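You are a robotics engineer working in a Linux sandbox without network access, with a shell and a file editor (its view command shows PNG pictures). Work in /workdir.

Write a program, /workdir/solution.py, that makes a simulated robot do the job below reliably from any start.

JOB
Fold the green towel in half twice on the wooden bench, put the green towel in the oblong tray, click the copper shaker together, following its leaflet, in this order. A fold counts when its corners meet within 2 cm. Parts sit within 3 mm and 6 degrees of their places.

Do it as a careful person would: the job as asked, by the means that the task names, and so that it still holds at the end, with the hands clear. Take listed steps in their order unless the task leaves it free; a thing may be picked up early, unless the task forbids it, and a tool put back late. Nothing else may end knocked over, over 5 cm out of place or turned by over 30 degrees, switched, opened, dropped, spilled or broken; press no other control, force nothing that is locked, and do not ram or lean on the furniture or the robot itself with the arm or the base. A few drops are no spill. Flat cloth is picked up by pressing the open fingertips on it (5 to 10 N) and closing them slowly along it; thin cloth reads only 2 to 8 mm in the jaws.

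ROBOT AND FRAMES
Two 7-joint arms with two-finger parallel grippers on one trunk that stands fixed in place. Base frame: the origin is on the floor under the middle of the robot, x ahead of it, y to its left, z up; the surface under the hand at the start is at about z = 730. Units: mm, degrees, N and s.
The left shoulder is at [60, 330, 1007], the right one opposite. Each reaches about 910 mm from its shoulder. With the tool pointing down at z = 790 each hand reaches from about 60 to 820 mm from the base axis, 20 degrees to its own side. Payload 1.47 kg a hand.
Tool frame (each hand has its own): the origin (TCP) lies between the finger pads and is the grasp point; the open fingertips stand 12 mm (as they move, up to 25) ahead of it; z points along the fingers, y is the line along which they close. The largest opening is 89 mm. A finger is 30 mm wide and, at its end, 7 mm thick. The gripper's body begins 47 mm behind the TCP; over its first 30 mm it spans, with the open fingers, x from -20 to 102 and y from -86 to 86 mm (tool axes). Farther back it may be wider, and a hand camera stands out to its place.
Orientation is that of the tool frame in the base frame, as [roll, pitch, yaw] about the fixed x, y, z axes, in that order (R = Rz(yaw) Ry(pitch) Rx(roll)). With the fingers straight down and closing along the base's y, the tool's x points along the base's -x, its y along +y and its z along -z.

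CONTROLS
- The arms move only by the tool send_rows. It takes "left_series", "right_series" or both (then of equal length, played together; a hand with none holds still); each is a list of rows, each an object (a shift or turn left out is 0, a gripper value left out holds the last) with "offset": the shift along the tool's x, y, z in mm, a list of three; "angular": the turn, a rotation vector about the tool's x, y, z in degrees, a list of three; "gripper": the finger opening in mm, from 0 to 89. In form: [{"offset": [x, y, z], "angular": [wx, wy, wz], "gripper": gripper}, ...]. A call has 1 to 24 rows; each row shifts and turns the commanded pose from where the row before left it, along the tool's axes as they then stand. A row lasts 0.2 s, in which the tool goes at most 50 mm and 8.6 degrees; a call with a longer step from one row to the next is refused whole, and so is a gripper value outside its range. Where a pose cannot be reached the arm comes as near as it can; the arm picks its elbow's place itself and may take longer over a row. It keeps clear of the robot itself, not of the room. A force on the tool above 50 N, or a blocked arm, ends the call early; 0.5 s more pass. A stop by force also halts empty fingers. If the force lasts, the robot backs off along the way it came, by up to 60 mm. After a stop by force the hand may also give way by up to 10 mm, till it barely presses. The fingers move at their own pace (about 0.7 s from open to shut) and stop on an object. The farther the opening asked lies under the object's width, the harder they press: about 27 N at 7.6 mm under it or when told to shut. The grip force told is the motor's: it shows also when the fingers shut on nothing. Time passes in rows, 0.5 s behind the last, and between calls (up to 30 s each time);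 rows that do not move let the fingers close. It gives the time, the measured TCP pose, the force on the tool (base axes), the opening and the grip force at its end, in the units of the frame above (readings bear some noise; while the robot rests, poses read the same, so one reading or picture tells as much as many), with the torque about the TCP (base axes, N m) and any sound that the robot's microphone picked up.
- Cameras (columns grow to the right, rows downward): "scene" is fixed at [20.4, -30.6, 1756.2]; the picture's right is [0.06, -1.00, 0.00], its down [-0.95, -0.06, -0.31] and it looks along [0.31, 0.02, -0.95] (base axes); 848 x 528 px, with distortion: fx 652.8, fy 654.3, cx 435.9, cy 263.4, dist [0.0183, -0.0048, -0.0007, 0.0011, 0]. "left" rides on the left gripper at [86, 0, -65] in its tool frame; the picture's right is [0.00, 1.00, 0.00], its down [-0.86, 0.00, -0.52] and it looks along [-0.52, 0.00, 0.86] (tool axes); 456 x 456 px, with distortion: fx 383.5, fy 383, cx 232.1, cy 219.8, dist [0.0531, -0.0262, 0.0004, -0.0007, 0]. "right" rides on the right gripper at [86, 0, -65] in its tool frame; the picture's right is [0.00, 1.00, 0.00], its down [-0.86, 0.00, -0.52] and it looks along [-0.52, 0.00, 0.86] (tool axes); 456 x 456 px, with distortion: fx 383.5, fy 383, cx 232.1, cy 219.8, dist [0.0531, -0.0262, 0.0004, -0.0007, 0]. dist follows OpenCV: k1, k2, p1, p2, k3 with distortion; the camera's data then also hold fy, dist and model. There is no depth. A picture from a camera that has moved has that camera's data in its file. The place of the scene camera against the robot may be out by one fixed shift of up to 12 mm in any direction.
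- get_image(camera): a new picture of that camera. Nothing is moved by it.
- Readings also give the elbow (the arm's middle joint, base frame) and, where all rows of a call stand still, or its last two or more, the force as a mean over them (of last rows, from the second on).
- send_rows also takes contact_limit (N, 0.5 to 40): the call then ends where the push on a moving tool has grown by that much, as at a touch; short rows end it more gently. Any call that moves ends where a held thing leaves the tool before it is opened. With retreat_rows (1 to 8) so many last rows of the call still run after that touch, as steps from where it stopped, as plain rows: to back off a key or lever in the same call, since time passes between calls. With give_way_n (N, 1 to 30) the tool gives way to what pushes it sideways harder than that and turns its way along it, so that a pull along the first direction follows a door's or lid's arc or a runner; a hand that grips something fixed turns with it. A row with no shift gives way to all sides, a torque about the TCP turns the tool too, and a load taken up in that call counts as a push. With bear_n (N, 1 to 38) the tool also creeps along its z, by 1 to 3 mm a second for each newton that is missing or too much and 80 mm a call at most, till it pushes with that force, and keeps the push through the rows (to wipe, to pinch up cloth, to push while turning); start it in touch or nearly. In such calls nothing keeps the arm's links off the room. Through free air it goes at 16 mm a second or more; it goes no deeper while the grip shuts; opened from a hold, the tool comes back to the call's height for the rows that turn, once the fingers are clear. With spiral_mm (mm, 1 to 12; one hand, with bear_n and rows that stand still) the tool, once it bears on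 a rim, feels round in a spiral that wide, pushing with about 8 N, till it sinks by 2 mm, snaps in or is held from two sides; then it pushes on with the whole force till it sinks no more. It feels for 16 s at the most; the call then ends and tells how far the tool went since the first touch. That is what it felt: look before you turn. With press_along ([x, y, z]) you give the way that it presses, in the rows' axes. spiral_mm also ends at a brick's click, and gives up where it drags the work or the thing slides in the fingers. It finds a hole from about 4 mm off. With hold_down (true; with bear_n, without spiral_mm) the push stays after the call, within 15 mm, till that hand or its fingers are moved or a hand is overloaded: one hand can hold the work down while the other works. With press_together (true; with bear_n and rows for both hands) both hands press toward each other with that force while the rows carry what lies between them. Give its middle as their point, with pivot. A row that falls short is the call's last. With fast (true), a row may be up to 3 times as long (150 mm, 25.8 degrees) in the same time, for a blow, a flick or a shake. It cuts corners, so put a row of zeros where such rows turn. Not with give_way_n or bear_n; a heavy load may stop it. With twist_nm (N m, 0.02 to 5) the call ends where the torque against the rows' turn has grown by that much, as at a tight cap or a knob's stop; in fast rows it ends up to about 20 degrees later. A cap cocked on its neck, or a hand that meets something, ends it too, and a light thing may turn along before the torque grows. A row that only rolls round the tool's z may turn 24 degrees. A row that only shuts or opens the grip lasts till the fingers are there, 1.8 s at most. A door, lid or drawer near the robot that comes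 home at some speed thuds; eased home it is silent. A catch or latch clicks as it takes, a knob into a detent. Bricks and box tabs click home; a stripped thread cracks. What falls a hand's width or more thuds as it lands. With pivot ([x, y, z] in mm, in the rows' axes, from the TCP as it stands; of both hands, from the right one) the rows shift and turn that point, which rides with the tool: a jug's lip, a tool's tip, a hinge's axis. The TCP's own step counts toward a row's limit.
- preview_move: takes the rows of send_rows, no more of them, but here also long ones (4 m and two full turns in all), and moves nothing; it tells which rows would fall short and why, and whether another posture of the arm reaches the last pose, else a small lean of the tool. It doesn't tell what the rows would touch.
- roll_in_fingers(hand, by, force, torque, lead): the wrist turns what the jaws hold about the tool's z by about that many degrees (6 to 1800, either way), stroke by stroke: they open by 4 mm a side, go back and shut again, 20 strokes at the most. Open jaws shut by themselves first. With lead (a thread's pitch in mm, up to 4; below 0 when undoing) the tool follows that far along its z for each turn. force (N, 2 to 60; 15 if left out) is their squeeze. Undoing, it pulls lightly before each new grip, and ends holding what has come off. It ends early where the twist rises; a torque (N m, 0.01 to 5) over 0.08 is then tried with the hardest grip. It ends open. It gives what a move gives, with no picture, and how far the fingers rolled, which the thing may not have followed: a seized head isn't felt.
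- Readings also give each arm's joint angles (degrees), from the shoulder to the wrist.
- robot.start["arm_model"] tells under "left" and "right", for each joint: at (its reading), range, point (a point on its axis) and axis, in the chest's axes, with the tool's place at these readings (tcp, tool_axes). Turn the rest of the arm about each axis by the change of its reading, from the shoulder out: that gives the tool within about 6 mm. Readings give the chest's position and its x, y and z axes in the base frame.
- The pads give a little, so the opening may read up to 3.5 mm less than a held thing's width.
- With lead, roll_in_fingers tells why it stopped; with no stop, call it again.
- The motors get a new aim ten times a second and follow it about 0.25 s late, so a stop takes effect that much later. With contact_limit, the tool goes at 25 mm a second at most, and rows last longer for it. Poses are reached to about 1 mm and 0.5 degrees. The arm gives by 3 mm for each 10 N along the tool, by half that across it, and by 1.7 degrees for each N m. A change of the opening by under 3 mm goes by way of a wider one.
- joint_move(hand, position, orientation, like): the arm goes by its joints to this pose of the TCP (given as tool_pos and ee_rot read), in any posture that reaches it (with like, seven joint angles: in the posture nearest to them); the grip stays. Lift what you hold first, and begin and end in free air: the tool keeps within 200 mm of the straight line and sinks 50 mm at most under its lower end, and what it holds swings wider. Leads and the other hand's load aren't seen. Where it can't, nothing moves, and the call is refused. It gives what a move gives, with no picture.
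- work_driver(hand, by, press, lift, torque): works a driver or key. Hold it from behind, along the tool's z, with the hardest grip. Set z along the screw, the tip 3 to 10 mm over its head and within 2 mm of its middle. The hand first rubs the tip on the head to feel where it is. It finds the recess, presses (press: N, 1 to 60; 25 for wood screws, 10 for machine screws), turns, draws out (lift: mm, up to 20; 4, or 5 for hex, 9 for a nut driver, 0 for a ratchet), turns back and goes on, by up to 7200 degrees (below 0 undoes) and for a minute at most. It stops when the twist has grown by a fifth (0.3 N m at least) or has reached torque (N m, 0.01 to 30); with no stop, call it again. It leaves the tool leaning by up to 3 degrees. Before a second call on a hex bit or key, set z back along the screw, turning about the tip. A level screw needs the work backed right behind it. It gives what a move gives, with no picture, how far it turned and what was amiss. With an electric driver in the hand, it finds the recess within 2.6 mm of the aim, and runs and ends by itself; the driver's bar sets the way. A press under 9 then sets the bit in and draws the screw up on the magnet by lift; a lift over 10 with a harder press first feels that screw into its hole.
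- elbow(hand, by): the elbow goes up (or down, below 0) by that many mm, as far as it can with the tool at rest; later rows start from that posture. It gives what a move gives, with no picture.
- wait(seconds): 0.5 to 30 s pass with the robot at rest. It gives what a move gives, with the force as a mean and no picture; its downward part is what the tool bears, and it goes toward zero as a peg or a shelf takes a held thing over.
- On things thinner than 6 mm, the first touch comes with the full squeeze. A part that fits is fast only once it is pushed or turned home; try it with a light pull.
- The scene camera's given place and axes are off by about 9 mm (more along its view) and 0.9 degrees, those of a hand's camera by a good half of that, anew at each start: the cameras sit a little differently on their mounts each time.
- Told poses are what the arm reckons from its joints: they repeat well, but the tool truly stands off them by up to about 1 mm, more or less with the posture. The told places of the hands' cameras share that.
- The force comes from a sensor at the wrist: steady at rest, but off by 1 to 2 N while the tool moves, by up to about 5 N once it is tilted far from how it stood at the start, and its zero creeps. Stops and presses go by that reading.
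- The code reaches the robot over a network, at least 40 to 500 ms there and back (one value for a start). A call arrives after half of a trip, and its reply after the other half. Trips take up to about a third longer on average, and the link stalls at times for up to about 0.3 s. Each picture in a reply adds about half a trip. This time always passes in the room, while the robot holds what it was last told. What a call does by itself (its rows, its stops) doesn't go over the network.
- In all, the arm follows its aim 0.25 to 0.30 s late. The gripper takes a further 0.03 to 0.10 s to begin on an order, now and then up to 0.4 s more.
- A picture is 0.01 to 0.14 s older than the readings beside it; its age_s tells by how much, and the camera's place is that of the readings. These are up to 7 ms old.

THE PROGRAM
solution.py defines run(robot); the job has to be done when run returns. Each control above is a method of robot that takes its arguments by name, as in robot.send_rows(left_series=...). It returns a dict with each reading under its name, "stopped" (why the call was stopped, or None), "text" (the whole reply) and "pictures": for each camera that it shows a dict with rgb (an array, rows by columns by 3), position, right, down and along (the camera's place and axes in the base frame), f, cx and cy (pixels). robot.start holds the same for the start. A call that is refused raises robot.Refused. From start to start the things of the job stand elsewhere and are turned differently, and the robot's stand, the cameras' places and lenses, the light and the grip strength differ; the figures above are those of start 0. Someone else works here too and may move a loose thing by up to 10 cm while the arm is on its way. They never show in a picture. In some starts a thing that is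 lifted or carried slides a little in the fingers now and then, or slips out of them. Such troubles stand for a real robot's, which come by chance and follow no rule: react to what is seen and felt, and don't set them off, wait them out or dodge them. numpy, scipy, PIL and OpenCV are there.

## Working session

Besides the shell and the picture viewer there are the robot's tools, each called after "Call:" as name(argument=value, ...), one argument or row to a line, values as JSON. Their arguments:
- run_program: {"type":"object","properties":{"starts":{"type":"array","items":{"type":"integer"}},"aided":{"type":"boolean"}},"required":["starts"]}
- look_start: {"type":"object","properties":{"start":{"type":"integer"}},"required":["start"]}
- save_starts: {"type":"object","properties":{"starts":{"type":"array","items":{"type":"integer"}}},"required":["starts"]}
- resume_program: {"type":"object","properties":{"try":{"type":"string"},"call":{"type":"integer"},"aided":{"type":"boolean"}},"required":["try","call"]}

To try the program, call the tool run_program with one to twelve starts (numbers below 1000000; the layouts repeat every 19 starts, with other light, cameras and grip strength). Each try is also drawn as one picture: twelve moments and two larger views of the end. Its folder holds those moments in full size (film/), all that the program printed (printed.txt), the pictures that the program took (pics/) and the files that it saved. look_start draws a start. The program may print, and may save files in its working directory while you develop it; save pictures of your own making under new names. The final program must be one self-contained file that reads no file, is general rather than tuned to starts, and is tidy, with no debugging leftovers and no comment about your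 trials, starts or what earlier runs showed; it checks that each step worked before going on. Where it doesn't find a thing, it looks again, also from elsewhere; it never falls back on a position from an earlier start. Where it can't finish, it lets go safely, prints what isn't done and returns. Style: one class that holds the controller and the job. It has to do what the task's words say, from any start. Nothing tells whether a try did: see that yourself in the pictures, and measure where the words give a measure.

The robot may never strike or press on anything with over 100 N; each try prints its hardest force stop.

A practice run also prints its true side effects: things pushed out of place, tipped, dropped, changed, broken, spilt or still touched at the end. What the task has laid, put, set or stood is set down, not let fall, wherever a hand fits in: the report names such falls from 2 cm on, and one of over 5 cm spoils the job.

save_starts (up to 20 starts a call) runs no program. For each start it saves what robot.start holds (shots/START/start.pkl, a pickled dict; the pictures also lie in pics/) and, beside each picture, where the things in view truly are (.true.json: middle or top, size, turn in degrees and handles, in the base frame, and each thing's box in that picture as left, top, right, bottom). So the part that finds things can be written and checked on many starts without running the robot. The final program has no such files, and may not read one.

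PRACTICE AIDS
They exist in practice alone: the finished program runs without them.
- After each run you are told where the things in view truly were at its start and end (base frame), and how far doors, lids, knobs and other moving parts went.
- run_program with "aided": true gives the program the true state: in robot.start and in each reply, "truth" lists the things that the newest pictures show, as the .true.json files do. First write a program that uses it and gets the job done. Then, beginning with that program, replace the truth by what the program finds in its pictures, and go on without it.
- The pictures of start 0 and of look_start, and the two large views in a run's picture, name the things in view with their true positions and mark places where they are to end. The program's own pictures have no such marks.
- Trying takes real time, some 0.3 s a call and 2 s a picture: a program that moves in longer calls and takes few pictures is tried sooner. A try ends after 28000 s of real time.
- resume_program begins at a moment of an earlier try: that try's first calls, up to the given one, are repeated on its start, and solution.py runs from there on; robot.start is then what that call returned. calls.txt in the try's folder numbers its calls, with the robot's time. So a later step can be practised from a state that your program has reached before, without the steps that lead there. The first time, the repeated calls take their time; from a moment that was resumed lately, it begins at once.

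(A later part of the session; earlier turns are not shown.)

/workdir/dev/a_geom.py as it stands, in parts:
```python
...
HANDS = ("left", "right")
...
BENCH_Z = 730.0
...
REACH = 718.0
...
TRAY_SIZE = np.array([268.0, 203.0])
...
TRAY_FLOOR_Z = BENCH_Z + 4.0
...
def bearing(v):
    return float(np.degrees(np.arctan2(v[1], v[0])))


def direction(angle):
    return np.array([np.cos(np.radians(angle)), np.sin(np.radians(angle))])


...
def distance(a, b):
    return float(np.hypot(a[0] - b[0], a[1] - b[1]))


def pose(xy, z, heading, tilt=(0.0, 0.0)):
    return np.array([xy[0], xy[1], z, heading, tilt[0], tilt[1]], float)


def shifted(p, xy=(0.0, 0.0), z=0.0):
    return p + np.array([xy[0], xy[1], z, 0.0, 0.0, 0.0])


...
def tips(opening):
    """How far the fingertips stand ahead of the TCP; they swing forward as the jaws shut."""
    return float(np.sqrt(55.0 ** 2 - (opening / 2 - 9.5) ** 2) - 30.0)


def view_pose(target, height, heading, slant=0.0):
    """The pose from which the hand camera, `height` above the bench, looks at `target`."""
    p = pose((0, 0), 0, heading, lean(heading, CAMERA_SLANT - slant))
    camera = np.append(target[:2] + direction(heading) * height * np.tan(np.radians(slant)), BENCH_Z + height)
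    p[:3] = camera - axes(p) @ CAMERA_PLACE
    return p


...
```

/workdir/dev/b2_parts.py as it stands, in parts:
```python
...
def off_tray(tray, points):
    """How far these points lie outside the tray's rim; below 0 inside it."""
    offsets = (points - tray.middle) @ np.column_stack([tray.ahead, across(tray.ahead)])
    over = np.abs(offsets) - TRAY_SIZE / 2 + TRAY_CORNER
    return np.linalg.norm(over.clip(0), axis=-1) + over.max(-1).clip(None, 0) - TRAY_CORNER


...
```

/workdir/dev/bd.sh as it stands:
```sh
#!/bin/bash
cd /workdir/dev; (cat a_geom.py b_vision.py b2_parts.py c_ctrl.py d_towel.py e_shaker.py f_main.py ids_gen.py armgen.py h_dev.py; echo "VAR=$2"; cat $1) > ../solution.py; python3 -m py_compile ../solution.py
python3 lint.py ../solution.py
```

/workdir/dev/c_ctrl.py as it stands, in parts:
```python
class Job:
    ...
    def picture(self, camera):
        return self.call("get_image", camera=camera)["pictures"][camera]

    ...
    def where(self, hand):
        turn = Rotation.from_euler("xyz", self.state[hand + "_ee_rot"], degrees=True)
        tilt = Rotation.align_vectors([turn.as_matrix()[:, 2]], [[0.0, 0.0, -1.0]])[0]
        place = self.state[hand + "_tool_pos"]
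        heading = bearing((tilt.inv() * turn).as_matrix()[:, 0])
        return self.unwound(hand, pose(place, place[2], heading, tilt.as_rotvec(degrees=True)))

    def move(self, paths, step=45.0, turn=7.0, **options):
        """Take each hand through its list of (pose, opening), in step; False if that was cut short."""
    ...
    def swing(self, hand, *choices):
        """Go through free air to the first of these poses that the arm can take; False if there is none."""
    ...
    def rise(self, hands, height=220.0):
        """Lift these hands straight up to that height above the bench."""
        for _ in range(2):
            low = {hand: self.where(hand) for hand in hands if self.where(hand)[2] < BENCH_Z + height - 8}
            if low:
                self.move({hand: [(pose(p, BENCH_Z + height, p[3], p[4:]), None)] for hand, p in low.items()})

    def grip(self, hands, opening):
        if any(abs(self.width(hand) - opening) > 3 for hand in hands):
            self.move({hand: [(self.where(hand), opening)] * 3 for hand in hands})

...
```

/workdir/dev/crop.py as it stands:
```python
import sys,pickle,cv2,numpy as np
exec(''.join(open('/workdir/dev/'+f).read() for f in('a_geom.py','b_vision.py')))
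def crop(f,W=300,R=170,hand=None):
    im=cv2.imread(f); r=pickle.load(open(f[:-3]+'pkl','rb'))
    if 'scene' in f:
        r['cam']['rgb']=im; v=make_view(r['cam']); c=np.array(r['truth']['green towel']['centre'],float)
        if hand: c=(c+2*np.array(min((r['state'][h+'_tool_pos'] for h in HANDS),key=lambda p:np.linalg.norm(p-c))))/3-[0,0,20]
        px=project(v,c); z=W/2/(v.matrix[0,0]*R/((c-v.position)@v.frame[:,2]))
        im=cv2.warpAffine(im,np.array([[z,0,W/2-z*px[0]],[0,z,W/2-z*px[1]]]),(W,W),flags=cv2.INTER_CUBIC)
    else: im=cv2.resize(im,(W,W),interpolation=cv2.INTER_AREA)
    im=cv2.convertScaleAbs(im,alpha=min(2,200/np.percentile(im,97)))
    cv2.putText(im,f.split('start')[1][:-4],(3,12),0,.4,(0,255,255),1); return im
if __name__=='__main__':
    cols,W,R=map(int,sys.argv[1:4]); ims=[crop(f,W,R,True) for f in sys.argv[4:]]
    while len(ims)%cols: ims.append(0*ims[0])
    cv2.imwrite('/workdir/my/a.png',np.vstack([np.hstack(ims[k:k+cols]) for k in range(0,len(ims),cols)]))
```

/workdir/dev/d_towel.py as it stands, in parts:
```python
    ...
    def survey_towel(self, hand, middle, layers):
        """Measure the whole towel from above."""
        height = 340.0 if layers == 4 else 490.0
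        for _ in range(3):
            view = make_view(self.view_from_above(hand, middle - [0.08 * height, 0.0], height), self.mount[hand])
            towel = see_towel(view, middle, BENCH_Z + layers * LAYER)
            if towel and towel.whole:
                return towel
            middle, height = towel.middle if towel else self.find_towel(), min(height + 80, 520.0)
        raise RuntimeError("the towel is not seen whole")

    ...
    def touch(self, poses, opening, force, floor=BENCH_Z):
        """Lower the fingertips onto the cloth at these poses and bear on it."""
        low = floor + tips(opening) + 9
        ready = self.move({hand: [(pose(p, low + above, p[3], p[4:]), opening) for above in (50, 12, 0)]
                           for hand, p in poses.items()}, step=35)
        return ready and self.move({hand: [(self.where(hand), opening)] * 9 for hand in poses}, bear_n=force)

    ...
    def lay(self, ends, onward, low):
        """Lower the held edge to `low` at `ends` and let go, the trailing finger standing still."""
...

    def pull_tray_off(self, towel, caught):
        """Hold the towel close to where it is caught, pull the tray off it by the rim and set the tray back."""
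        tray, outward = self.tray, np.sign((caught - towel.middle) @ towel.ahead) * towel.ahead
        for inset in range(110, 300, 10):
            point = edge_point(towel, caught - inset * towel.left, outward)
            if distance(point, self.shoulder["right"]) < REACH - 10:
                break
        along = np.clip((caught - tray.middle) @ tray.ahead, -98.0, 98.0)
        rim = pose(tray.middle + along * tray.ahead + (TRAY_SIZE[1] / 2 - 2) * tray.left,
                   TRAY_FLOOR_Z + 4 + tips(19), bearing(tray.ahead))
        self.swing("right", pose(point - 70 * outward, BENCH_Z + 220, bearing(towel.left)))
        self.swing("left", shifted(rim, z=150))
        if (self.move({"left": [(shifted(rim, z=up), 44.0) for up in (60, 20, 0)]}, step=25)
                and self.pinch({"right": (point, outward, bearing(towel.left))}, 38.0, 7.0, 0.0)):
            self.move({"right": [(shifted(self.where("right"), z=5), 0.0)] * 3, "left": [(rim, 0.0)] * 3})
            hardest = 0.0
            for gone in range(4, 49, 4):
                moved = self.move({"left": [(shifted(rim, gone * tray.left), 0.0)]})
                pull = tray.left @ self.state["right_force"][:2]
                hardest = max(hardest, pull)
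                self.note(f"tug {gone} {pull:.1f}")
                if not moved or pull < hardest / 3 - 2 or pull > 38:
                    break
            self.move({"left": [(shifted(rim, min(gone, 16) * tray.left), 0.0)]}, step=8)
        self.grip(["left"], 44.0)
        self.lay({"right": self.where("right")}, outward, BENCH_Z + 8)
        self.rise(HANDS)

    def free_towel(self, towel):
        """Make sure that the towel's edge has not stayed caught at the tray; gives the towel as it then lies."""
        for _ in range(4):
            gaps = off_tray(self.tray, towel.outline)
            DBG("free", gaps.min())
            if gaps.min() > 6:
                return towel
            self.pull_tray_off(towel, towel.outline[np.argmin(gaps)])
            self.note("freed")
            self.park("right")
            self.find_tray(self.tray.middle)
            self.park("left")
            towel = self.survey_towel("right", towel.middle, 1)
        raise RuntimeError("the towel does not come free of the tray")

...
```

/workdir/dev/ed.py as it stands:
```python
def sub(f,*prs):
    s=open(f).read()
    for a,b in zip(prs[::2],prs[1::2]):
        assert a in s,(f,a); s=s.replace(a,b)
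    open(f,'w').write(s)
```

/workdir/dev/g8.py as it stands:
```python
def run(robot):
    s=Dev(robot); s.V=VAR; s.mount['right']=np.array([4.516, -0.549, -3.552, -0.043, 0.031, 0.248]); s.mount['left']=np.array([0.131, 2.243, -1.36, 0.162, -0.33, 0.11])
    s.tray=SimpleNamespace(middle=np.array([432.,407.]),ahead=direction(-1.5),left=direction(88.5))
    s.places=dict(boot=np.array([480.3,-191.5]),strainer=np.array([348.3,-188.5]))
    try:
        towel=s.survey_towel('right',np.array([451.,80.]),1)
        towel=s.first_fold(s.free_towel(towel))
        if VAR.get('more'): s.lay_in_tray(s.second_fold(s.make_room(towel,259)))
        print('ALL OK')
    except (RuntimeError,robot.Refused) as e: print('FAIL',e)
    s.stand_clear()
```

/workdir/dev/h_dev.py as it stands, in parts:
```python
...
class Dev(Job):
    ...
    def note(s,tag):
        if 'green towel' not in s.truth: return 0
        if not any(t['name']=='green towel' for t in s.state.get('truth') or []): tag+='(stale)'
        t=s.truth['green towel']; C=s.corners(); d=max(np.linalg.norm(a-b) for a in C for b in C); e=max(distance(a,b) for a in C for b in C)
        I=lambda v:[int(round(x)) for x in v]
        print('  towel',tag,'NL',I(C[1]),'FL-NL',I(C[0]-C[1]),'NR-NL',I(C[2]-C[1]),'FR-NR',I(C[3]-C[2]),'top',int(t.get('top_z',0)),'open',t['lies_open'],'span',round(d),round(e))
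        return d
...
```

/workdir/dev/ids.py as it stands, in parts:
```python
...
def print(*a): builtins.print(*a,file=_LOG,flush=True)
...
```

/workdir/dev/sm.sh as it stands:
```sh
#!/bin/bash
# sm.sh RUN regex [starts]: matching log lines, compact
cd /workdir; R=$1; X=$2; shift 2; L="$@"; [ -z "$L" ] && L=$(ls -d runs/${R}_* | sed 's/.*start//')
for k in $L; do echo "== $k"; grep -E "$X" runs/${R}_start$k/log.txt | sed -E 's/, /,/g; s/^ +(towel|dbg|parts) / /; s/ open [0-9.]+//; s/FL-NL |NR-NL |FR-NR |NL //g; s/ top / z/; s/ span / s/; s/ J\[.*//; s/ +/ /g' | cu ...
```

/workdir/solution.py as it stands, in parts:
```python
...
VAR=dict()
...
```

```bash
cd /workdir/dev; W=105 ./sm.sh 036 'towel (tug|pinched|freed|down)|dbg free|FAIL|tray err|!!|\[pull_tray' | head -48; cd ..; python3 dev/crop.py 4 400 170 runs/036_start10/p00{1,3,5,7}_right.png
```

```text
== 10
 free -1.28
#3 [pull_tray_off<free_towel] joint_move t=82.1 r [526.4,126.4,949.5] [89,0,0] F[0.3,0.1,0.1] w88.7 g0.1
#4 [pull_tray_off<free_towel] joint_move t=84.2 l [533.1,503.6,912.7] [-2,0,0] F[-0.6,-0.4,0.4] w70.1 g0.
#5 [pull_tray_off<free_towel] t=86.4 l [532.1,503.9,762.9] [-2,0,0] F[0.0,-1.0,0.5] w44.0 g0.1
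 pinched w[4.3] [315,299,731] [288,9,3] [-2,-419,0] [299,24,1] z745 s517 517
#9 [pull_tray_off<free_towel] t=95.9 l [533.2,503.6,763.2] [-1,0,0] F[-0.4,-0.8,1.2] w2.8 g21.2
#10 [pull_tray_off<free_towel] t=96.9 l [533.1,507.1,763.3] [-1,0,0] F[-0.2,-2.4,1.8] w2.8 g21.3
 tug 4 0.3 [314,300,731] [284,9,0] [-1,-421,0] [299,25,1] z744 s516 516
#11 [pull_tray_off<free_towel] t=97.9 l [532.6,510.1,763.3] [-2,0,0] F[-0.3,-5.5,1.8] w2.8 g21.9
 tug 8 1.3 [313,300,731] [282,10,0] [0,-420,0] [299,25,1] z744 s514 514
#12 [pull_tray_off<free_towel] t=98.8 l [533.0,514.5,763.3] [-2,0,0] F[-0.5,-7.6,2.9] w2.8 g21.2
 tug 12 3.2 [312,301,731] [281,11,0] [3,-420,0] [298,28,1] z745 s513 513
#13 [pull_tray_off<free_towel] t=99.8 l [532.6,517.6,763.2] [-2,0,0] F[-1.5,-9.7,3.9] w3.1 g20.9
 tug 16 4.8 [311,303,731] [281,11,4] [5,-420,0] [298,28,1] z746 s512 512
#14 [pull_tray_off<free_towel] t=100.8 l [533.7,522.5,763.2] [-2,0,0] F[-0.7,-12.1,4.2] w3.1 g21.7
 tug 20 6.8 [310,306,731] [279,10,13] [6,-420,0] [299,28,1] z750 s510 509
#15 [pull_tray_off<free_towel] t=102.3 l [531.8,533.8,763.1] [-1,1,0] F[-1.1,-5.0,1.9] w3.1 g21.6
 tug 24 3.7 [311,319,731] [276,7,10] [8,-420,0] [298,31,1] z751 s504 504
#16 [pull_tray_off<free_towel] t=103.3 l [532.8,533.6,763.1] [-1,0,0] F[-3.4,-3.8,4.5] w2.8 g21.8
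 tug 28 3.6 [311,319,731] [277,7,10] [8,-420,0] [298,31,1] z751 s505 505
#17 [pull_tray_off<free_towel] t=104.3 l [532.9,533.8,763.1] [-1,0,0] F[-3.6,-6.7,6.1] w3.1 g21.6
 tug 32 3.6 [311,319,731] [276,7,10] [8,-420,0] [298,31,1] z751 s504 504
#18 [pull_tray_off<free_towel] t=105.4 l [535.6,536.8,762.9] [-2,0,0] F[-3.5,-10.7,6.8] w2.8 g21.3
 tug 36 4.7 [311,319,731] [274,8,10] [8,-419,0] [298,30,1] z751 s503 503
#19 [pull_tray_off<free_towel] t=106.4 l [534.9,541.8,763.1] [-2,0,0] F[0.9,-12.1,3.7] w3.1 g21.5
 tug 40 7.9 [310,321,731] [272,9,13] [10,-418,0] [297,32,1] z752 s501 501
#20 [pull_tray_off<free_towel] t=107.4 l [534.2,545.0,763.3] [-2,0,0] F[0.1,-15.8,7.1] w3.1 g21.1
 tug 44 9.9 [309,324,731] [269,9,14] [11,-418,0] [298,33,1] z754 s499 499
#21 [pull_tray_off<free_towel] t=108.5 l [534.5,548.6,763.1] [-2,0,0] F[-1.1,-19.2,6.8] w3.1 g21.8
 tug 48 12.3 [309,326,731] [265,9,14] [11,-418,0] [298,34,1] z754 s497 497
#22 [pull_tray_off<free_towel] t=110.1 l [530.8,534.0,763.1] [-1,1,0] F[0.5,-0.7,2.7] w3.1 g21.6
 down [312,325,731] [269,-1,14] [3,-422,0] [299,32,1] z754 s498 498
 freed [311,325,731] [271,4,5] [5,-422,0] [298,30,1] z747 s502 502
 tray err [0. 0.] 0 [430.0,433.0]
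 free -0.39
#35 [pull_tray_off<free_towel] joint_move t=135.5 r [509.3,137.7,949.6] [92,0,0] F[0.3,-0.8,0.7] w88.7 g0
#36 [pull_tray_off<free_towel] joint_move t=137.6 l [530.4,529.4,913.0] [-1,0,0] F[0.0,-0.7,0.5] w88.7 g0
#37 [pull_tray_off<free_towel] t=139.8 l [530.7,530.5,763.0] [-1,0,0] F[0.1,-0.8,0.3] w43.7 g0.1
 pinched w[8.4] [311,325,731] [270,-3,29] [7,-422,0] [298,39,1] z761 s496 495
#41 [pull_tray_off<free_towel] t=149.3 l [530.3,530.0,763.0] [-2,0,0] F[0.0,-2.3,0.1] w2.8 g21.4
#42 [pull_tray_off<free_towel] t=150.3 l [531.6,532.4,763.0] [-2,0,0] F[0.5,-3.6,2.6] w3.1 g21.8
 tug 4 1.1 [311,325,731] [259,-1,40] [7,-422,0] [298,40,1] z771 s492 491
#43 [pull_tray_off<free_towel] t=151.3 l [530.5,536.2,763.0] [-2,0,0] F[1.3,-5.1,0.2] w3.1 g21.3
 tug 8 2.6 [311,326,731] [253,1,41] [8,-422,0] [297,40,1] z772 s491 489
#44 [pull_tray_off<free_towel] t=152.2 l [531.3,540.7,763.0] [-1,0,0] F[-1.2,-7.2,0.4] w3.1 g21.2
 tug 12 4.0 [309,328,731] [246,2,39] [11,-422,0] [297,45,1] z770 s487 487
#45 [pull_tray_off<free_towel] t=153.2 l [531.0,545.5,762.9] [-2,0,0] F[0.1,-8.5,-0.1] w3.1 g21.6
```

View /workdir/my/a.png

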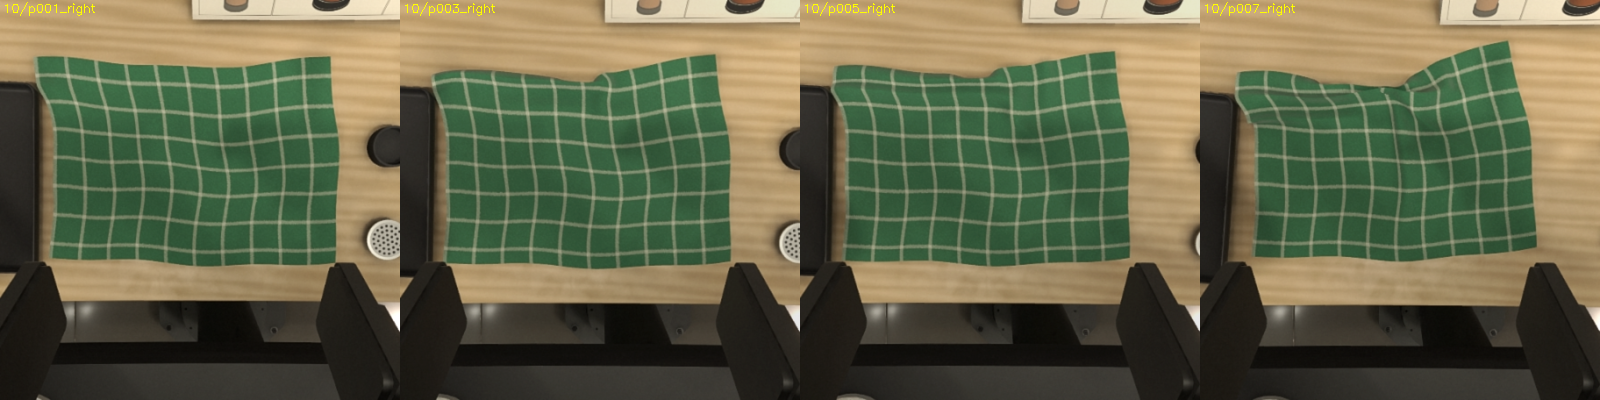

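```bash
cd /workdir/dev; python3 - <<'E'
s=open('d_towel.py').read()
a=s.index('    def pull_tray_off'); b=s.index('    def free_towel')
new='''    def pull_tray_off(self, towel, caught):
        """Hold the towel down close to where it is caught, pull the tray off it by the rim and set the tray back."""
        tray, heading = self.tray, bearing(self.tray.ahead)
        spots = [caught - inset * tray.left for inset in range(60, 380, 10)]
        spot = next((spot for spot in spots if distance(spot, self.shoulder["right"]) < REACH - 25), spots[-1])
        along = np.clip((caught - tray.middle) @ tray.ahead, -98.0, 98.0)
        rim = pose(tray.middle + along * tray.ahead + (TRAY_SIZE[1] / 2 - 2) * tray.left,
                   TRAY_FLOOR_Z + 4 + tips(19), heading)
        self.swing("right", pose(spot, BENCH_Z + 180, heading))
        self.swing("left", shifted(rim, z=150))
        if (self.move({"left": [(shifted(rim, z=up), 44.0) for up in (60, 20, 0)] + [(rim, 0.0)] * 3}, step=25)
                and self.touch({"right": pose(spot, 0, heading)}, 50.0, 10.0)):
            self.move({"right": [(self.where("right"), None)] * 8}, bear_n=self.V.get("F", 32), hold_down=True)
            hardest = 0.0
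            for gone in range(4, 61, 4):
                moved = self.move({"left": [(shifted(rim, gone * tray.left), 0.0)]})
                pull = -tray.left @ self.state["left_force"][:2]
                hardest = max(hardest, pull)
                self.note(f"tug {gone} {pull:.1f} {self.state['right_force']}")
                if not moved or pull < hardest / 4 - 2 or pull > 40:
                    break
            self.move({"left": [(shifted(rim, min(gone, 16) * tray.left), 0.0)]}, step=8)
        self.grip(["left"], 44.0)
        self.rise(HANDS)

'''
open('d_towel.py','w').write(s[:a]+new+s[b:])
from ed import sub
sub('d_towel.py','''        for _ in range(4):
            gaps = off_tray(self.tray, towel.outline)''','''        for _ in range(3):
            gaps = off_tray(self.tray, towel.outline)''')
E
./bd.sh g8.py "dict()"; python3 mock.py 10 035; grep -E 'FAIL|pull_tray' /tmp/mock/log.txt | sed -E 's/ F\[.*//' | head -4
```

```text
mock calls 54
#3 [pull_tray_off<free_towel] joint_move t=0.0 r [553.1, 156.1, 910.0] [-2, 0, 0]
#4 [pull_tray_off<free_towel] joint_move t=0.0 l [532.6, 503.9, 913.0] [-2, 0, 0]
#5 [pull_tray_off<free_towel]  t=0.0 l [532.6, 503.9, 763.0] [-2, 0, 0]
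#6 [touch<pull_tray_off]  t=0.0 r [553.1, 156.1, 761.8] [-2, 0, 0]
```

Call:
resume_program(
  try="035_start10",
  call=37,
  aided=true,
)

```text
start 10: the program ran to its end; ended at 243 s after 102 calls; force stops 0; side effects: none; picture: runs/037_start10/film.png
truly, at the start (base frame, mm): green towel middle [451.0, 96.0, 731.0], its own corners [[603.0, 313.0, 731.0], [307.0, 310.0, 734.0], [302.0, -111.0, 731.0], [602.0, -110.0, 732.0]], 100% lying open; wooden bench top [549.0, -201.0, 730.0], turned 90.0 degrees; tray top [432.0, 408.0, 734.0], turned -91.0 degrees; shaker boot middle [479.0, -192.0, 739.0], turned -111.0 degrees; shaker tin middle [436.0, -315.0, 774.0], turned -77.0 degrees; strainer middle [346.0, -190.0, 737.0], turned 67.0 degrees; shaker dome middle [568.0, -259.0, 751.0], turned -180.0 degrees; shaker cap middle [281.0, -282.0, 739.0], turned -101.0 degrees; blue box inner wall middle [428.0, -401.0, 731.0], turned to 0.0 degrees (shut 90.0, open 0.0); blue box wall top middle [428.0, -428.0, 731.0], turned to -0.0 degrees (shut 90.0, open 0.0); blue box front wall middle [428.0, -455.0, 731.0], turned to -0.0 degrees (shut 90.0, open 0.0); blue box right front ear middle [313.0, -454.0, 731.0], turned to -0.0 degrees (shut 90.0, open 0.0); shaker leaflet middle [752.0, -120.0, 863.0], turned -90.0 degrees; brandy middle [612.0, -380.0, 739.0], turned -90.0 degrees; blue box left front ear middle [544.0, -454.0, 731.0], turned to -0.0 degrees (shut 90.0, open 0.0); oblong tray middle [432.0, 408.0, 740.0], turned -91.0 degrees
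truly, at the end (base frame, mm): green towel middle [488.0, 172.0, 732.0], its own corners [[597.0, 395.0, 731.0], [330.0, 363.0, 731.0], [375.0, -54.0, 731.0], [657.0, 13.0, 733.0]], 94% lying open; wooden bench top [549.0, -201.0, 730.0], turned 90.0 degrees; tray top [435.0, 474.0, 734.0], turned -91.0 degrees; shaker boot middle [479.0, -192.0, 739.0], turned -111.0 degrees; shaker tin middle [436.0, -315.0, 774.0], turned -77.0 degrees; strainer middle [346.0, -190.0, 737.0], turned 67.0 degrees; shaker dome middle [568.0, -259.0, 751.0], turned -180.0 degrees; shaker cap middle [281.0, -282.0, 739.0], turned -101.0 degrees; blue box right front ear middle [313.0, -454.0, 731.0], turned to -0.0 degrees (shut 90.0, open 0.0); blue box right side middle [313.0, -566.0, 731.0], turned to 0.0 degrees (shut 90.0, open 0.0); blue box front wall middle [428.0, -455.0, 731.0], turned to -0.0 degrees (shut 90.0, open 0.0); oblong tray middle [435.0, 474.0, 740.0], turned -91.0 degrees; blue box wall top middle [428.0, -428.0, 731.0], turned to -0.0 degrees (shut 90.0, open 0.0); blue box inner wall middle [428.0, -401.0, 731.0], turned to 0.0 degrees (shut 90.0, open 0.0); ring handle middle [405.0, 630.0, 760.0], turned 90.0 degrees; blue box middle [428.0, -566.0, 731.0], turned -180.0 degrees
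truly, parts that move: blue box inner wall turns from 90 (shut) to 0 (open) degrees: 0 at the start, 0 to 0 on the way, 0 at the end; blue box wall top turns from 90 (shut) to 0 (open) degrees: -0 at the start, -0 to -0 on the way, -0 at the end; blue box front wall turns from 90 (shut) to 0 (open) degrees: -0 at the start, -0 to -0 on the way, -0 at the end; blue box right front ear turns from 90 (shut) to 0 (open) degrees: -0 at the start, -0 to -0 on the way, -0 at the end; blue box left front ear turns from 90 (shut) to 0 (open) degrees: -0 at the start, -0 to -0 on the way, -0 at the end; blue box back wall turns from 90 (shut) to 0 (open) degrees: -0 at the start, -0 to -0 on the way, -0 at the end; blue box right side turns from 90 (shut) to 0 (open) degrees: 0 at the start, 0 to 0 on the way, 0 at the end
```

```bash
cd /workdir/dev; W=115 ./sm.sh 037 'towel (tug|pinched|freed|FOLD)|dbg (free|sides)|FAIL|OK|tray err|!!' | head -40
```

```text
== 10
 free -1.28
 tug 4 5.0 [0.2,3.6,14.1] [318,296,731] [281,21,1] [23,-403,0] [295,45,1] z757 s496 496
 tug 8 6.7 [0.4,4.1,13.9] [317,296,731] [282,23,0] [23,-403,0] [296,45,1] z756 s499 499
 tug 12 6.0 [0.3,3.9,14.1] [317,303,731] [284,24,0] [24,-410,0] [296,50,1] z749 s506 506
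 tug 16 6.9 [0.2,3.9,14.0] [317,305,731] [284,23,0] [24,-412,0] [296,50,1] z748 s507 507
 tug 20 7.9 [0.6,4.5,13.3] [317,307,731] [283,26,0] [24,-414,0] [296,50,1] z744 s511 511
 tug 24 8.5 [-0.1,4.0,13.5] [318,313,731] [283,26,0] [23,-420,0] [296,50,1] z749 s516 516
 tug 28 5.1 [0.0,3.2,13.8] [317,315,731] [285,29,0] [24,-421,0] [296,48,1] z747 s520 520
 tug 32 7.7 [-0.2,3.4,13.9] [317,315,731] [285,30,0] [24,-421,0] [296,47,1] z748 s521 521
 tug 36 7.5 [-0.2,3.4,14.2] [317,317,731] [284,33,0] [23,-422,0] [297,46,1] z744 s525 525
 tug 40 8.5 [0.3,3.5,13.4] [319,319,731] [283,34,0] [21,-422,0] [297,44,1] z740 s526 526
 tug 44 11.6 [-0.2,3.5,14.3] [318,320,731] [283,34,0] [22,-421,0] [297,42,1] z741 s525 525
 tug 48 11.7 [-0.3,3.8,13.8] [318,321,731] [281,38,0] [23,-419,0] [297,42,1] z743 s525 525
 tug 52 13.0 [-0.1,4.0,14.2] [318,323,731] [282,41,0] [24,-419,0] [296,44,1] z741 s527 527
 tug 56 12.7 [0.5,4.9,14.7] [319,326,731] [281,42,0] [24,-419,0] [296,46,1] z742 s528 528
 tug 60 13.8 [0.1,4.8,15.4] [318,327,731] [281,44,0] [26,-419,0] [296,47,1] z742 s529 529
 !! stopped in row 4 (right hand): the held thing left the tool; the commanded pose is now the measured one
 freed [319,327,731] [284,25,9] [25,-422,0] [296,46,1] z740 s517 517
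 tray err [-1. -1.] -1 [433.0,436.0]
 free -3.79
 tug 4 4.6 [0.7,2.9,16.0] [325,325,731] [274,21,2] [45,-405,0] [286,69,1] z761 s484 484
 tug 8 3.1 [0.3,3.7,15.3] [324,325,731] [276,27,1] [46,-405,0] [286,69,1] z755 s489 489
 tug 12 5.4 [0.7,4.0,14.7] [324,325,731] [276,29,1] [46,-406,0] [286,70,1] z754 s492 492
 tug 16 4.0 [0.4,3.6,14.4] [322,326,731] [278,34,0] [48,-407,0] [287,70,1] z751 s497 497
 tug 20 5.0 [0.6,3.8,14.3] [322,328,731] [279,34,0] [48,-409,0] [287,70,1] z750 s500 500
 tug 24 5.6 [0.6,4.2,13.0] [323,331,731] [279,35,0] [46,-412,0] [288,71,1] z751 s504 504
 tug 28 4.8 [0.3,3.3,13.9] [324,332,731] [279,39,0] [44,-411,0] [289,68,1] z752 s508 508
 tug 32 5.0 [0.1,3.1,13.8] [324,334,731] [278,40,0] [44,-413,0] [289,68,1] z753 s510 510
 tug 36 5.0 [-0.3,2.5,14.4] [323,339,731] [278,41,3] [44,-418,0] [290,68,1] z751 s515 515
 tug 40 4.3 [0.0,3.1,13.9] [324,340,731] [276,44,3] [43,-418,0] [290,67,1] z749 s517 517
 tug 44 4.9 [0.6,4.1,13.2] [324,342,731] [277,44,1] [42,-420,0] [291,67,1] z749 s520 520
 tug 48 4.0 [-0.1,3.4,13.7] [326,344,731] [276,47,2] [39,-420,0] [292,65,1] z747 s524 524
 tug 52 4.8 [-0.1,2.9,13.5] [326,346,731] [277,49,2] [39,-420,0] [292,63,1] z745 s526 526
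 tug 56 6.6 [0.4,4.0,12.7] [327,347,731] [275,50,1] [37,-420,0] [293,62,1] z744 s527 527
 tug 60 7.0 [0.3,3.8,13.1] [327,349,731] [274,53,1] [37,-420,0] [293,60,1] z743 s529 529
 !! stopped in row 4 (right hand): the held thing left the tool; the commanded pose is now the measured one
 freed [327,349,731] [268,27,0] [37,-421,0] [293,58,1] z753 s504 504
 tray err [ 1. -1.] -1 [433.0,456.0]
 free -8.36
```

```bash
cd /workdir/dev; grep -E '^#([5-9]|10) ' ../runs/037_start10/log.txt | sed -E 's/ J\[[^]]*\]//; s/, /,/g' | cut -c1-170
```

```text
#5 [pull_tray_off<free_towel]  t=86.7 l [532.3,503.3,763.4] [-1,0,0] F[-0.9,-0.4,0.1] w2.8 g20.9 M[0.08,-0.34,-0.18]
#6 [touch<pull_tray_off]  t=88.8 r [553.1,156.1,761.9] [-2,0,0] F[-0.4,0.3,0.4] w49.9 g0.1 M[-0.04,-0.07,0.0]
#7 [touch<pull_tray_off] B t=91.3 r [554.0,157.6,755.7] [-2,0,0] F[-1.5,-1.2,9.9] w50.8 g1.6 M[-0.13,0.03,-0.01]
#8 [pull_tray_off<free_towel] B t=94.3 r [555.7,162.9,730.9] [-1,1,-1] F[1.8,5.0,12.2] w67.3 g8.2 M[0.05,-0.02,0.02]
#9 [pull_tray_off<free_towel]  t=95.2 l [532.3,508.1,763.4] [-2,0,0] F[0.0,-5.0,-0.4] w3.1 g21.5 M[0.03,-0.34,-0.14]
#10 [pull_tray_off<free_towel]  t=96.2 l [533.2,510.0,763.5] [-2,0,0] F[-2.0,-6.6,2.4] w3.1 g21.3 M[0.01,-0.37,-0.16]
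```

```bash
cd /workdir/dev; python3 - <<'E'
from ed import sub
sub('d_towel.py','pose(spot, 0, heading)}, 50.0, 10.0)','pose(spot, 0, heading)}, 0.0, 10.0)','''        for _ in range(3):
            gaps = off_tray(self.tray, towel.outline)''','''        for _ in range(self.V.get("n", 3)):
            gaps = off_tray(self.tray, towel.outline)''')
E
./bd.sh g8.py "dict(F=36,n=2)"; python3 mock.py 10 035
```

```text
mock calls 54
```

Call:
resume_program(
  try="035_start10",
  call=37,
  aided=true,
)

```text
start 10: the program ran to its end; ended at 175 s after 53 calls; force stops 0; side effects: none; picture: runs/038_start10/film.png
truly, at the start (base frame, mm): green towel middle [451.0, 96.0, 731.0], its own corners [[603.0, 313.0, 731.0], [307.0, 310.0, 734.0], [302.0, -111.0, 731.0], [602.0, -110.0, 732.0]], 100% lying open; wooden bench top [549.0, -201.0, 730.0], turned 90.0 degrees; tray top [432.0, 408.0, 734.0], turned -91.0 degrees; shaker boot middle [479.0, -192.0, 739.0], turned -111.0 degrees; shaker tin middle [436.0, -315.0, 774.0], turned -77.0 degrees; strainer middle [346.0, -190.0, 737.0], turned 67.0 degrees; shaker dome middle [568.0, -259.0, 751.0], turned -180.0 degrees; shaker cap middle [281.0, -282.0, 739.0], turned -101.0 degrees; blue box inner wall middle [428.0, -401.0, 731.0], turned to 0.0 degrees (shut 90.0, open 0.0); blue box wall top middle [428.0, -428.0, 731.0], turned to -0.0 degrees (shut 90.0, open 0.0); blue box front wall middle [428.0, -455.0, 731.0], turned to -0.0 degrees (shut 90.0, open 0.0); blue box right front ear middle [313.0, -454.0, 731.0], turned to -0.0 degrees (shut 90.0, open 0.0); shaker leaflet middle [752.0, -120.0, 863.0], turned -90.0 degrees; brandy middle [612.0, -380.0, 739.0], turned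 -90.0 degrees; blue box left front ear middle [544.0, -454.0, 731.0], turned to -0.0 degrees (shut 90.0, open 0.0); oblong tray middle [432.0, 408.0, 740.0], turned -91.0 degrees
truly, at the end (base frame, mm): green towel middle [396.0, 106.0, 733.0], its own corners [[315.0, 317.0, 734.0], [326.0, 314.0, 731.0], [334.0, -105.0, 731.0], [332.0, -94.0, 735.0]], 51% lying open; wooden bench top [549.0, -201.0, 730.0], turned 90.0 degrees; tray top [433.0, 424.0, 734.0], turned -91.0 degrees; shaker boot middle [479.0, -192.0, 739.0], turned -111.0 degrees; shaker tin middle [436.0, -315.0, 774.0], turned -77.0 degrees; strainer middle [346.0, -190.0, 737.0], turned 67.0 degrees; shaker dome middle [568.0, -259.0, 751.0], turned -180.0 degrees; shaker cap middle [281.0, -282.0, 739.0], turned -101.0 degrees; blue box right front ear middle [313.0, -454.0, 731.0], turned to -0.0 degrees (shut 90.0, open 0.0); blue box right side middle [313.0, -566.0, 731.0], turned to 0.0 degrees (shut 90.0, open 0.0); blue box front wall middle [428.0, -455.0, 731.0], turned to -0.0 degrees (shut 90.0, open 0.0); blue box wall top middle [428.0, -428.0, 731.0], turned to -0.0 degrees (shut 90.0, open 0.0); oblong tray middle [433.0, 424.0, 740.0], turned -91.0 degrees; blue box inner wall middle [428.0, -401.0, 731.0], turned to 0.0 degrees (shut 90.0, open 0.0); ring handle middle [405.0, 630.0, 760.0], turned 90.0 degrees; blue box middle [428.0, -566.0, 731.0], turned -180.0 degrees
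truly, parts that move: blue box inner wall turns from 90 (shut) to 0 (open) degrees: 0 at the start, 0 to 0 on the way, 0 at the end; blue box wall top turns from 90 (shut) to 0 (open) degrees: -0 at the start, -0 to -0 on the way, -0 at the end; blue box front wall turns from 90 (shut) to 0 (open) degrees: -0 at the start, -0 to -0 on the way, -0 at the end; blue box right front ear turns from 90 (shut) to 0 (open) degrees: -0 at the start, -0 to -0 on the way, -0 at the end; blue box left front ear turns from 90 (shut) to 0 (open) degrees: -0 at the start, -0 to -0 on the way, -0 at the end; blue box back wall turns from 90 (shut) to 0 (open) degrees: -0 at the start, -0 to -0 on the way, -0 at the end; blue box left side turns from 90 (shut) to 0 (open) degrees: 0 at the start, 0 to 0 on the way, 0 at the end; blue box right lid wing turns from 90 (shut) to 0 (open) degrees: 0 at the start, 0 to 0 on the way, 0 at the end
```

```bash
cd /workdir/dev; W=115 ./sm.sh 038 '^#8 |towel (tug|pinched|freed|FOLD)|dbg (free|sides)|FAIL|OK|tray err|!!' | head -24
```

```text
== 10
 free -1.28
#8 [pull_tray_off<free_towel] B t=93.7 r [559.6,162.0,757.4] [-1,1,-1] F[-5.5,-5.7,36.2] w0.0 g19.4
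 tug 4 1.1 [-5.5,-5.5,36.2] [315,299,731] [286,21,2] [1,-415,0] [295,16,1] z737 s521 521
 tug 8 2.3 [-5.3,-5.3,35.8] [315,299,731] [285,22,4] [1,-415,0] [295,16,1] z737 s521 521
 tug 12 4.9 [-5.1,-5.1,36.0] [315,300,731] [285,22,0] [1,-415,0] [296,15,1] z737 s521 521
 tug 16 7.8 [-3.8,-3.7,35.1] [315,302,731] [284,23,0] [2,-416,0] [297,17,1] z737 s522 522
 tug 20 9.3 [-2.7,-1.7,34.0] [316,303,731] [282,26,0] [3,-416,0] [298,20,1] z737 s523 523
 tug 24 13.8 [-1.0,0.6,33.2] [318,306,731] [280,26,1] [5,-419,0] [298,25,1] z738 s523 523
 tug 28 16.3 [-1.3,1.5,34.7] [319,308,731] [279,29,3] [7,-420,0] [299,30,1] z739 s525 525
 tug 32 19.4 [0.3,4.5,34.4] [320,310,731] [278,30,3] [9,-421,0] [298,33,1] z739 s525 525
 tug 36 21.8 [1.2,7.2,33.6] [320,311,731] [277,33,4] [11,-420,0] [298,36,1] z740 s525 525
 tug 40 26.0 [1.2,9.2,33.9] [321,313,731] [276,33,5] [12,-421,0] [298,38,1] z741 s525 525
 tug 44 29.2 [2.2,12.3,33.4] [320,314,731] [276,36,5] [16,-421,0] [297,41,1] z741 s526 526
 tug 48 -0.9 [-0.8,7.4,37.0] [320,315,731] [293,12,0] [18,-421,0] [297,43,1] z743 s513 513
 !! right hand out of reach,approached as far as the arm can: row 1 (row 1: the arm is stretched; short by 13.0 mm 
 freed [323,316,731] [298,-5,0] [14,-422,0] [298,42,1] z751 s505 505
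 !! right hand out of reach,approached as far as the arm can: row 1 (row 1: the arm is stretched; short by 6.0 mm a
 tray err [-1. -1.] -1 [433.0,424.0]
 free 7.68
 pinched w[3.7,3.1] [326,316,731] [286,-24,5] [15,-422,0] [285,59,9] z746 s482 482
 FOLD1 [326,314,731] [-11,3,3] [8,-419,0] [-2,11,4] z746 s422 422
 sides [296.08 298.69 418.14] [145.12 147. 419.2 ]
ALL OK
```

```bash
cd /workdir/dev; python3 - <<'E'
from ed import sub
sub('d_towel.py','range(self.V.get("n", 3))','range(3)','bear_n=self.V.get("F", 32)','bear_n=36','REACH - 25), spots','REACH - 35), spots','range(4, 61, 4)','range(8, 73, 4)','min(gone, 16)','min(gone, 22)')
E
cat > g9.py <<'E'
def run(robot):
    s=Dev(robot); s.V=VAR
    tray=SimpleNamespace(middle=np.array([558.,324.]),ahead=direction(-1.5),left=direction(88.5))
    a=s.where('left'); end=tray.middle+VAR['end']*tray.left
    b=pose(end-30*tray.left,BENCH_Z+VAR['h']+tips(0),a[3]); a[2]=b[2]
    for p in np.linspace(a,b,9)[1:]:
        s.move({'left':[(p,0.0)]},step=10); s.note(f'drag {p[1]:.0f}')
    s.lay({'left':end},tray.left,TRAY_FLOOR_Z+9); s.note('TRAY')
    s.survey_towel('left',end-30*tray.left,4)
E
./bd.sh g9.py "dict(end=38,h=50)"; python3 mock.py 13 035
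```

```text
mock calls 17
```

Call:
resume_program(
  try="035_start13",
  call=99,
  aided=true,
)

```text
start 13: the program ran to its end; ended at 215 s after 14 calls; force stops 0; side effects: none; picture: runs/039_start13/film.png
truly, at the start (base frame, mm): green towel middle [610.0, -12.0, 731.0], its own corners [[770.0, 201.0, 731.0], [470.0, 207.0, 731.0], [457.0, -215.0, 731.0], [757.0, -221.0, 732.0]], 100% lying open; wooden bench top [699.0, -301.0, 730.0], turned 90.0 degrees; tray top [557.0, 325.0, 734.0], turned -92.0 degrees; shaker boot middle [616.0, -306.0, 739.0], turned -133.0 degrees; shaker tin middle [642.0, -427.0, 774.0], turned -113.0 degrees; strainer middle [518.0, -366.0, 737.0], turned -82.0 degrees; shaker dome middle [738.0, -314.0, 751.0], turned 172.0 degrees; shaker cap middle [448.0, -403.0, 739.0], turned 95.0 degrees; blue box inner wall middle [578.0, -501.0, 731.0], turned to 0.0 degrees (shut 90.0, open 0.0); blue box right front ear middle [463.0, -554.0, 731.0], turned to -0.0 degrees (shut 90.0, open 0.0); blue box wall top middle [578.0, -528.0, 731.0], turned to -0.0 degrees (shut 90.0, open 0.0); blue box front wall middle [578.0, -555.0, 731.0], turned to -0.0 degrees (shut 90.0, open 0.0); blue box right side middle [463.0, -666.0, 731.0], turned to 0.0 degrees (shut 90.0, open 0.0)
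truly, at the end (base frame, mm): green towel middle [558.0, 324.0, 741.0], its own corners [[461.0, 243.0, 740.0], [464.0, 235.0, 735.0], [468.0, 267.0, 743.0], [464.0, 262.0, 738.0]], 26% lying open; wooden bench top [699.0, -301.0, 730.0], turned 90.0 degrees; tray top [557.0, 325.0, 734.0], turned -92.0 degrees; shaker boot middle [616.0, -306.0, 739.0], turned -133.0 degrees; shaker tin middle [642.0, -427.0, 774.0], turned -113.0 degrees; strainer middle [518.0, -366.0, 737.0], turned -82.0 degrees; shaker dome middle [738.0, -314.0, 751.0], turned 172.0 degrees; shaker cap middle [448.0, -403.0, 739.0], turned 95.0 degrees; oblong tray middle [557.0, 325.0, 740.0], turned -92.0 degrees; ring handle middle [555.0, 530.0, 760.0], turned 90.0 degrees; green shot cup middle [640.0, 530.0, 758.0], turned 90.0 degrees; yellow shot cup middle [720.0, 530.0, 758.0], turned 90.0 degrees; cover ring middle [555.0, 605.0, 736.0], turned 90.0 degrees; blue box right front ear middle [463.0, -554.0, 731.0], turned to -0.0 degrees (shut 90.0, open 0.0); blue shot cup middle [640.0, 605.0, 758.0], turned 90.0 degrees; blue box right side middle [463.0, -666.0, 731.0], turned to 0.0 degrees (shut 90.0, open 0.0)
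truly, parts that move: blue box inner wall turns from 90 (shut) to 0 (open) degrees: 0 at the start, 0 to 0 on the way, 0 at the end; blue box right front ear turns from 90 (shut) to 0 (open) degrees: -0 at the start, -0 to -0 on the way, -0 at the end; blue box wall top turns from 90 (shut) to 0 (open) degrees: -0 at the start, -0 to -0 on the way, -0 at the end; blue box front wall turns from 90 (shut) to 0 (open) degrees: -0 at the start, -0 to -0 on the way, -0 at the end; blue box right side turns from 90 (shut) to 0 (open) degrees: 0 at the start, 0 to 0 on the way, 0 at the end; blue box left front ear turns from 90 (shut) to 0 (open) degrees: -0 at the start, -0 to -0 on the way, -0 at the end
```

```bash
cd /workdir/dev; W=115 ./sm.sh 039 '  towel|!!' | head -24
```

```text
== 13
 drag 81 [453,-9,731] [-1,-2,4] [4,15,5] [-4,0,-2] z812 s18 18
 drag 116 [454,28,731] [-1,-2,5] [4,16,6] [-4,-1,-2] z812 s19 19
 drag 152 [454,63,731] [-1,-2,5] [4,16,6] [-4,-1,-3] z811 s19 19
 drag 188 [455,100,731] [-1,-2,5] [4,16,6] [-4,-1,-3] z812 s19 19
 drag 224 [457,132,731] [-1,-1,5] [3,17,5] [-4,-1,-1] z812 s18 18
 drag 260 [456,158,731] [0,1,5] [8,20,5] [-4,-1,-2] z812 s22 22
 drag 296 [454,191,731] [1,0,9] [9,18,24] [-3,-2,-6] z812 s31 20
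 drag 332 [461,231,751] [-3,4,-3] [4,23,-9] [-3,-3,-1] z812 s25 23
 down [464,235,735] [-3,9,5] [4,31,7] [-4,-4,-4] z777 s32 31
 opened [464,235,735] [-3,8,5] [4,32,8] [-4,-5,-5] z768 s33 32
 TRAY [464,235,735] [-3,8,5] [4,32,8] [-4,-5,-5] z768 s33 32
```

```bash
cd /workdir/dev; cat > f2s.py <<'E'
import re,sys,glob,numpy as np
def P(l):
    v=[eval(x) for x in re.findall(r'(?:NL|NR) (\[[^\]]*\])',l)]; NL,FL,NR,FR=map(np.array,v); return np.array([FL,NR+FR,NR]),int(l.split()[-2])
for r in sys.argv[1:]:
  for d in sorted(glob.glob(f'/workdir/runs/{r}_*')):
    st=0; o=''
    for l in open(d+'/log.txt'):
        if 'dbg rest' in l and st==1: o+=' r'+l.split()[2].split('.')[0]
        if not l.startswith('  towel'): continue
        if 'FOLD1' in l: st=1
        if st==1 and 'pinched' in l: o+=' p'+re.search(r'w\[([\d.]+)',l)[1]
        if 'FOLD2' in l: st=2; a,s=P(l); o+=f' F2 {a[1:,:2].tolist()} s{s} |'.replace(', ',',')
        if st==2 and 'slid' in l: a,s=P(l)
        if st==2 and 'pinched' in l: o+=' p'+re.search(r'w\[([\d.]+)',l)[1]
        if st==2 and 'lifted' in l: b,s=P(l); o+=' l'+re.search(r'w([\d.]+)',l)[1]+str((b-a)[:,1].tolist()).replace(' ','')
        if st==2 and 'TRAY' in l: b,s=P(l); o+=' T'+str((b-a)[:,1].tolist()).replace(' ','')+f's{s}'
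    if o: print(d.split('/')[-1].replace('start',''),o[:150])
E
python3 f2s.py 028 029 031 032 035
```

```text
028_1  p8.0 r-36 F2 [[-20,-4],[-19,-10]] s22 | p7.2 l4.8[-1,-3,-5] T[17,15,15]s22 p7.7 l4.0[19,20,17] T[19,20,19]s22
028_13  p10.8 r-35 F2 [[6,-2],[2,-4]] s11 | p7.5 l4.0[0,-1,-3] T[10,8,10]s17
028_15  p8.0 r-61 F2 [[-13,-3],[-11,-5]] s18 | p7.1 l4.4[1,0,-1] T[17,19,18]s22
028_17  p10.6 r-27 p10.3 r-25 p4.2 r-38 F2 [[-9,-1],[-3,-8]] s16 |
028_18  p0.0 p10.8 r-60 F2 [[26,-18],[-9,-9]] s37 | p9.1 l7.2[1,0,1] T[17,19,25]s46
028_3  p7.3 r-40 F2 [[-9,-4],[-3,-3]] s14 | p5.5 l4.4[0,0,-2] T[10,16,17]s16
028_6  p8.2 r-40 F2 [[-9,1],[-9,-4]] s12 | p11.3 l11.3[-1,-3,-3] T[17,17,20]s14
029_1  p10.9 p4.0 r14 p5.1 r69 F2 [[-26,1],[-22,-12]] s27 | p3.5 l3.5[-2,-5,-6] T[-1,-3,-5]s29 p7.7 l5.1[-1,-4,-7] T[9,10,8]s17
029_11  p9.9 p6.7 r44 F2 [[-37,-1],[-9,-3]] s37 | p11.2 l10.2[-1,0,2] T[11,18,22]s34
029_12  p6.4 r40 F2 [[-11,4],[-6,-1]] s13 | p7.6 l7.1[0,-1,-2] T[11,11,11]s10
029_17  p9.5 p11.8 p5.7 r18 p4.2 r72 F2 [[1,-41],[-15,-101]] s102 | p6.1 l5.3[-1,-11,-1] T[5,-35,6]s102
029_18  p6.5 r39 F2 [[-19,5],[-17,1]] s20 | p7.2 l6.1[-1,-3,-3] T[12,9,7]s14
029_8  p8.3 r55 F2 [[-31,8],[-2,6]] s32 | p4.1 l4.1[0,0,-2] T[10,12,13]s33
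029_9  p6.9 r46 F2 [[-17,4],[-12,-2]] s18 | p10.8 l10.8[-1,1,6] T[9,22,42]s32 p6.9 l3.2[7,21,40] T[6,20,39]s31
031_1  p6.4 r999 F2 [[-5,-2],[-6,-8]] s12 | p6.4 l6.4[-1,-2,-2] T[4,2,4]s9
031_14  p7.1 r999 F2 [[-7,9],[0,1]] s15 | p3.7 l3.7[0,2,0] T[-1,1,-1]s15 p6.5 l4.7[0,2,-6] T[9,14,8]s14
031_16  p6.4 r999 F2 [[-12,-2],[-4,0]] s12 | p5.1 l5.1[0,0,-3] T[3,5,1]s8
031_17  p8.4 r999 F2 [[0,6],[6,1]] s15 | p10.3 l10.3[0,-1,-2] T[0,-1,-1]s14 p11.8 l11.8[1,1,-2] T[0,0,-2]s13 p12.5 l12.5[0,-1,-7] T[0,-1,-4]s11 p12.5 l11.8[0
031_7  p11.2 p10.0 p4.8 r999 F2 [[-13,-2],[-12,-15]] s21 | p6.4 l6.0[0,0,-1] T[10,11,10]s17
032_1  p8.3 r999 F2 [[-5,13],[1,8]] s15 | p6.7 l5.6[0,0,-3] T[3,4,-2]s14
032_11  p9.0 r999 F2 [[-4,9],[1,1]] s14 | p9.0 l7.7[-1,0,-3] T[6,6,4]s15
032_17  p7.2 r999 F2 [[-13,-1],[-10,-7]] s15 | p7.6 l7.2[0,-1,-2] T[12,11,12]s8
032_18  p8.4 r999 F2 [[-5,2],[-8,-4]] s11 | p11.6 l10.8[-1,-3,-5] T[6,4,4]s8
032_2  p7.6 r999 F2 [[-2,11],[7,5]] s15 | p8.8 l7.6[0,0,-3] T[3,2,0]s13
032_4  p5.6 r999 F2 [[-11,4],[-3,-2]] s14 | p12.0 l10.4[0,-2,-3] T[14,14,16]s17
032_6  p6.6 r999 F2 [[-13,5],[-4,-1]] s14 | p7.0 l7.0[1,0,-4] T[19,20,14]s13
032_8  p7.1 r999 F2 [[-7,-1],[-5,-5]] s11 | p12.8 l12.1[0,-1,-2] T[4,7,7]s9
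032_9  p7.1 r999 F2 [[-6,4],[-1,-1]] s9 | p8.8 l7.1[0,-1,-3] T[8,7,5]s9
035_0  p7.2 r62 r37 F2 [[-8,4],[-2,-2]] s12 | p8.0 l7.2[0,-1,-3] T[9,11,11]s15
035_12  p6.4 r52 r83 F2 [[-4,-2],[-3,-8]] s12 | p9.2 l7.1[-1,-3,-3] T[5,4,9]s11
035_13  p8.5 r999 r94 F2 [[3,-1],[2,-4]] s8 | p10.5 l10.0[2,12,12] T[9,19,23]s27
035_16  p10.9 p3.5 r65 r45 F2 [[-14,-6],[-14,-17]] s23 | p8.3 l5.1[0,-1,-1] T[4,9,11]s16
035_3  p6.8 r57 r47 F2 [[-11,1],[-6,-4]] s12 | p11.2 l6.8[0,-1,-5] T[10,9,7]s9
035_5  p4.4 r68 r51 F2 [[-7,5],[-6,-1]] s9 | p10.5 l9.9[-1,0,-2] T[11,16,15]s16
035_7  p6.0 r73 r39 F2 [[1,8],[8,4]] s13 | p9.2 l6.4[1,0,-2] T[5,4,3]s15
```

```bash
cd /workdir/dev; cat > g9.py <<'E'
def run(robot):
    s=Dev(robot); s.V=VAR
    s.picture('left')
    t=np.array([490.,20.])
    for h,hd,sl in((170,0,-55),(150,35,-55),(200,-70,40)):
        print(s.swing('right',view_pose(t,h,hd,sl))); s.picture('right')
E
python3 - <<'E'
exec(open('a_geom.py').read())
t=np.array([490.,20.])
for h,hd,sl in((170,0,-55),(150,35,-55),(200,-70,40)): print(view_pose(t,h,hd,sl).round())
E
```

```text
[306.  20. 810.   0.   0. -86.]
[363. -69. 790.  35.  49. -71.]
[515. -48. 879. -70.   8.   3.]
```

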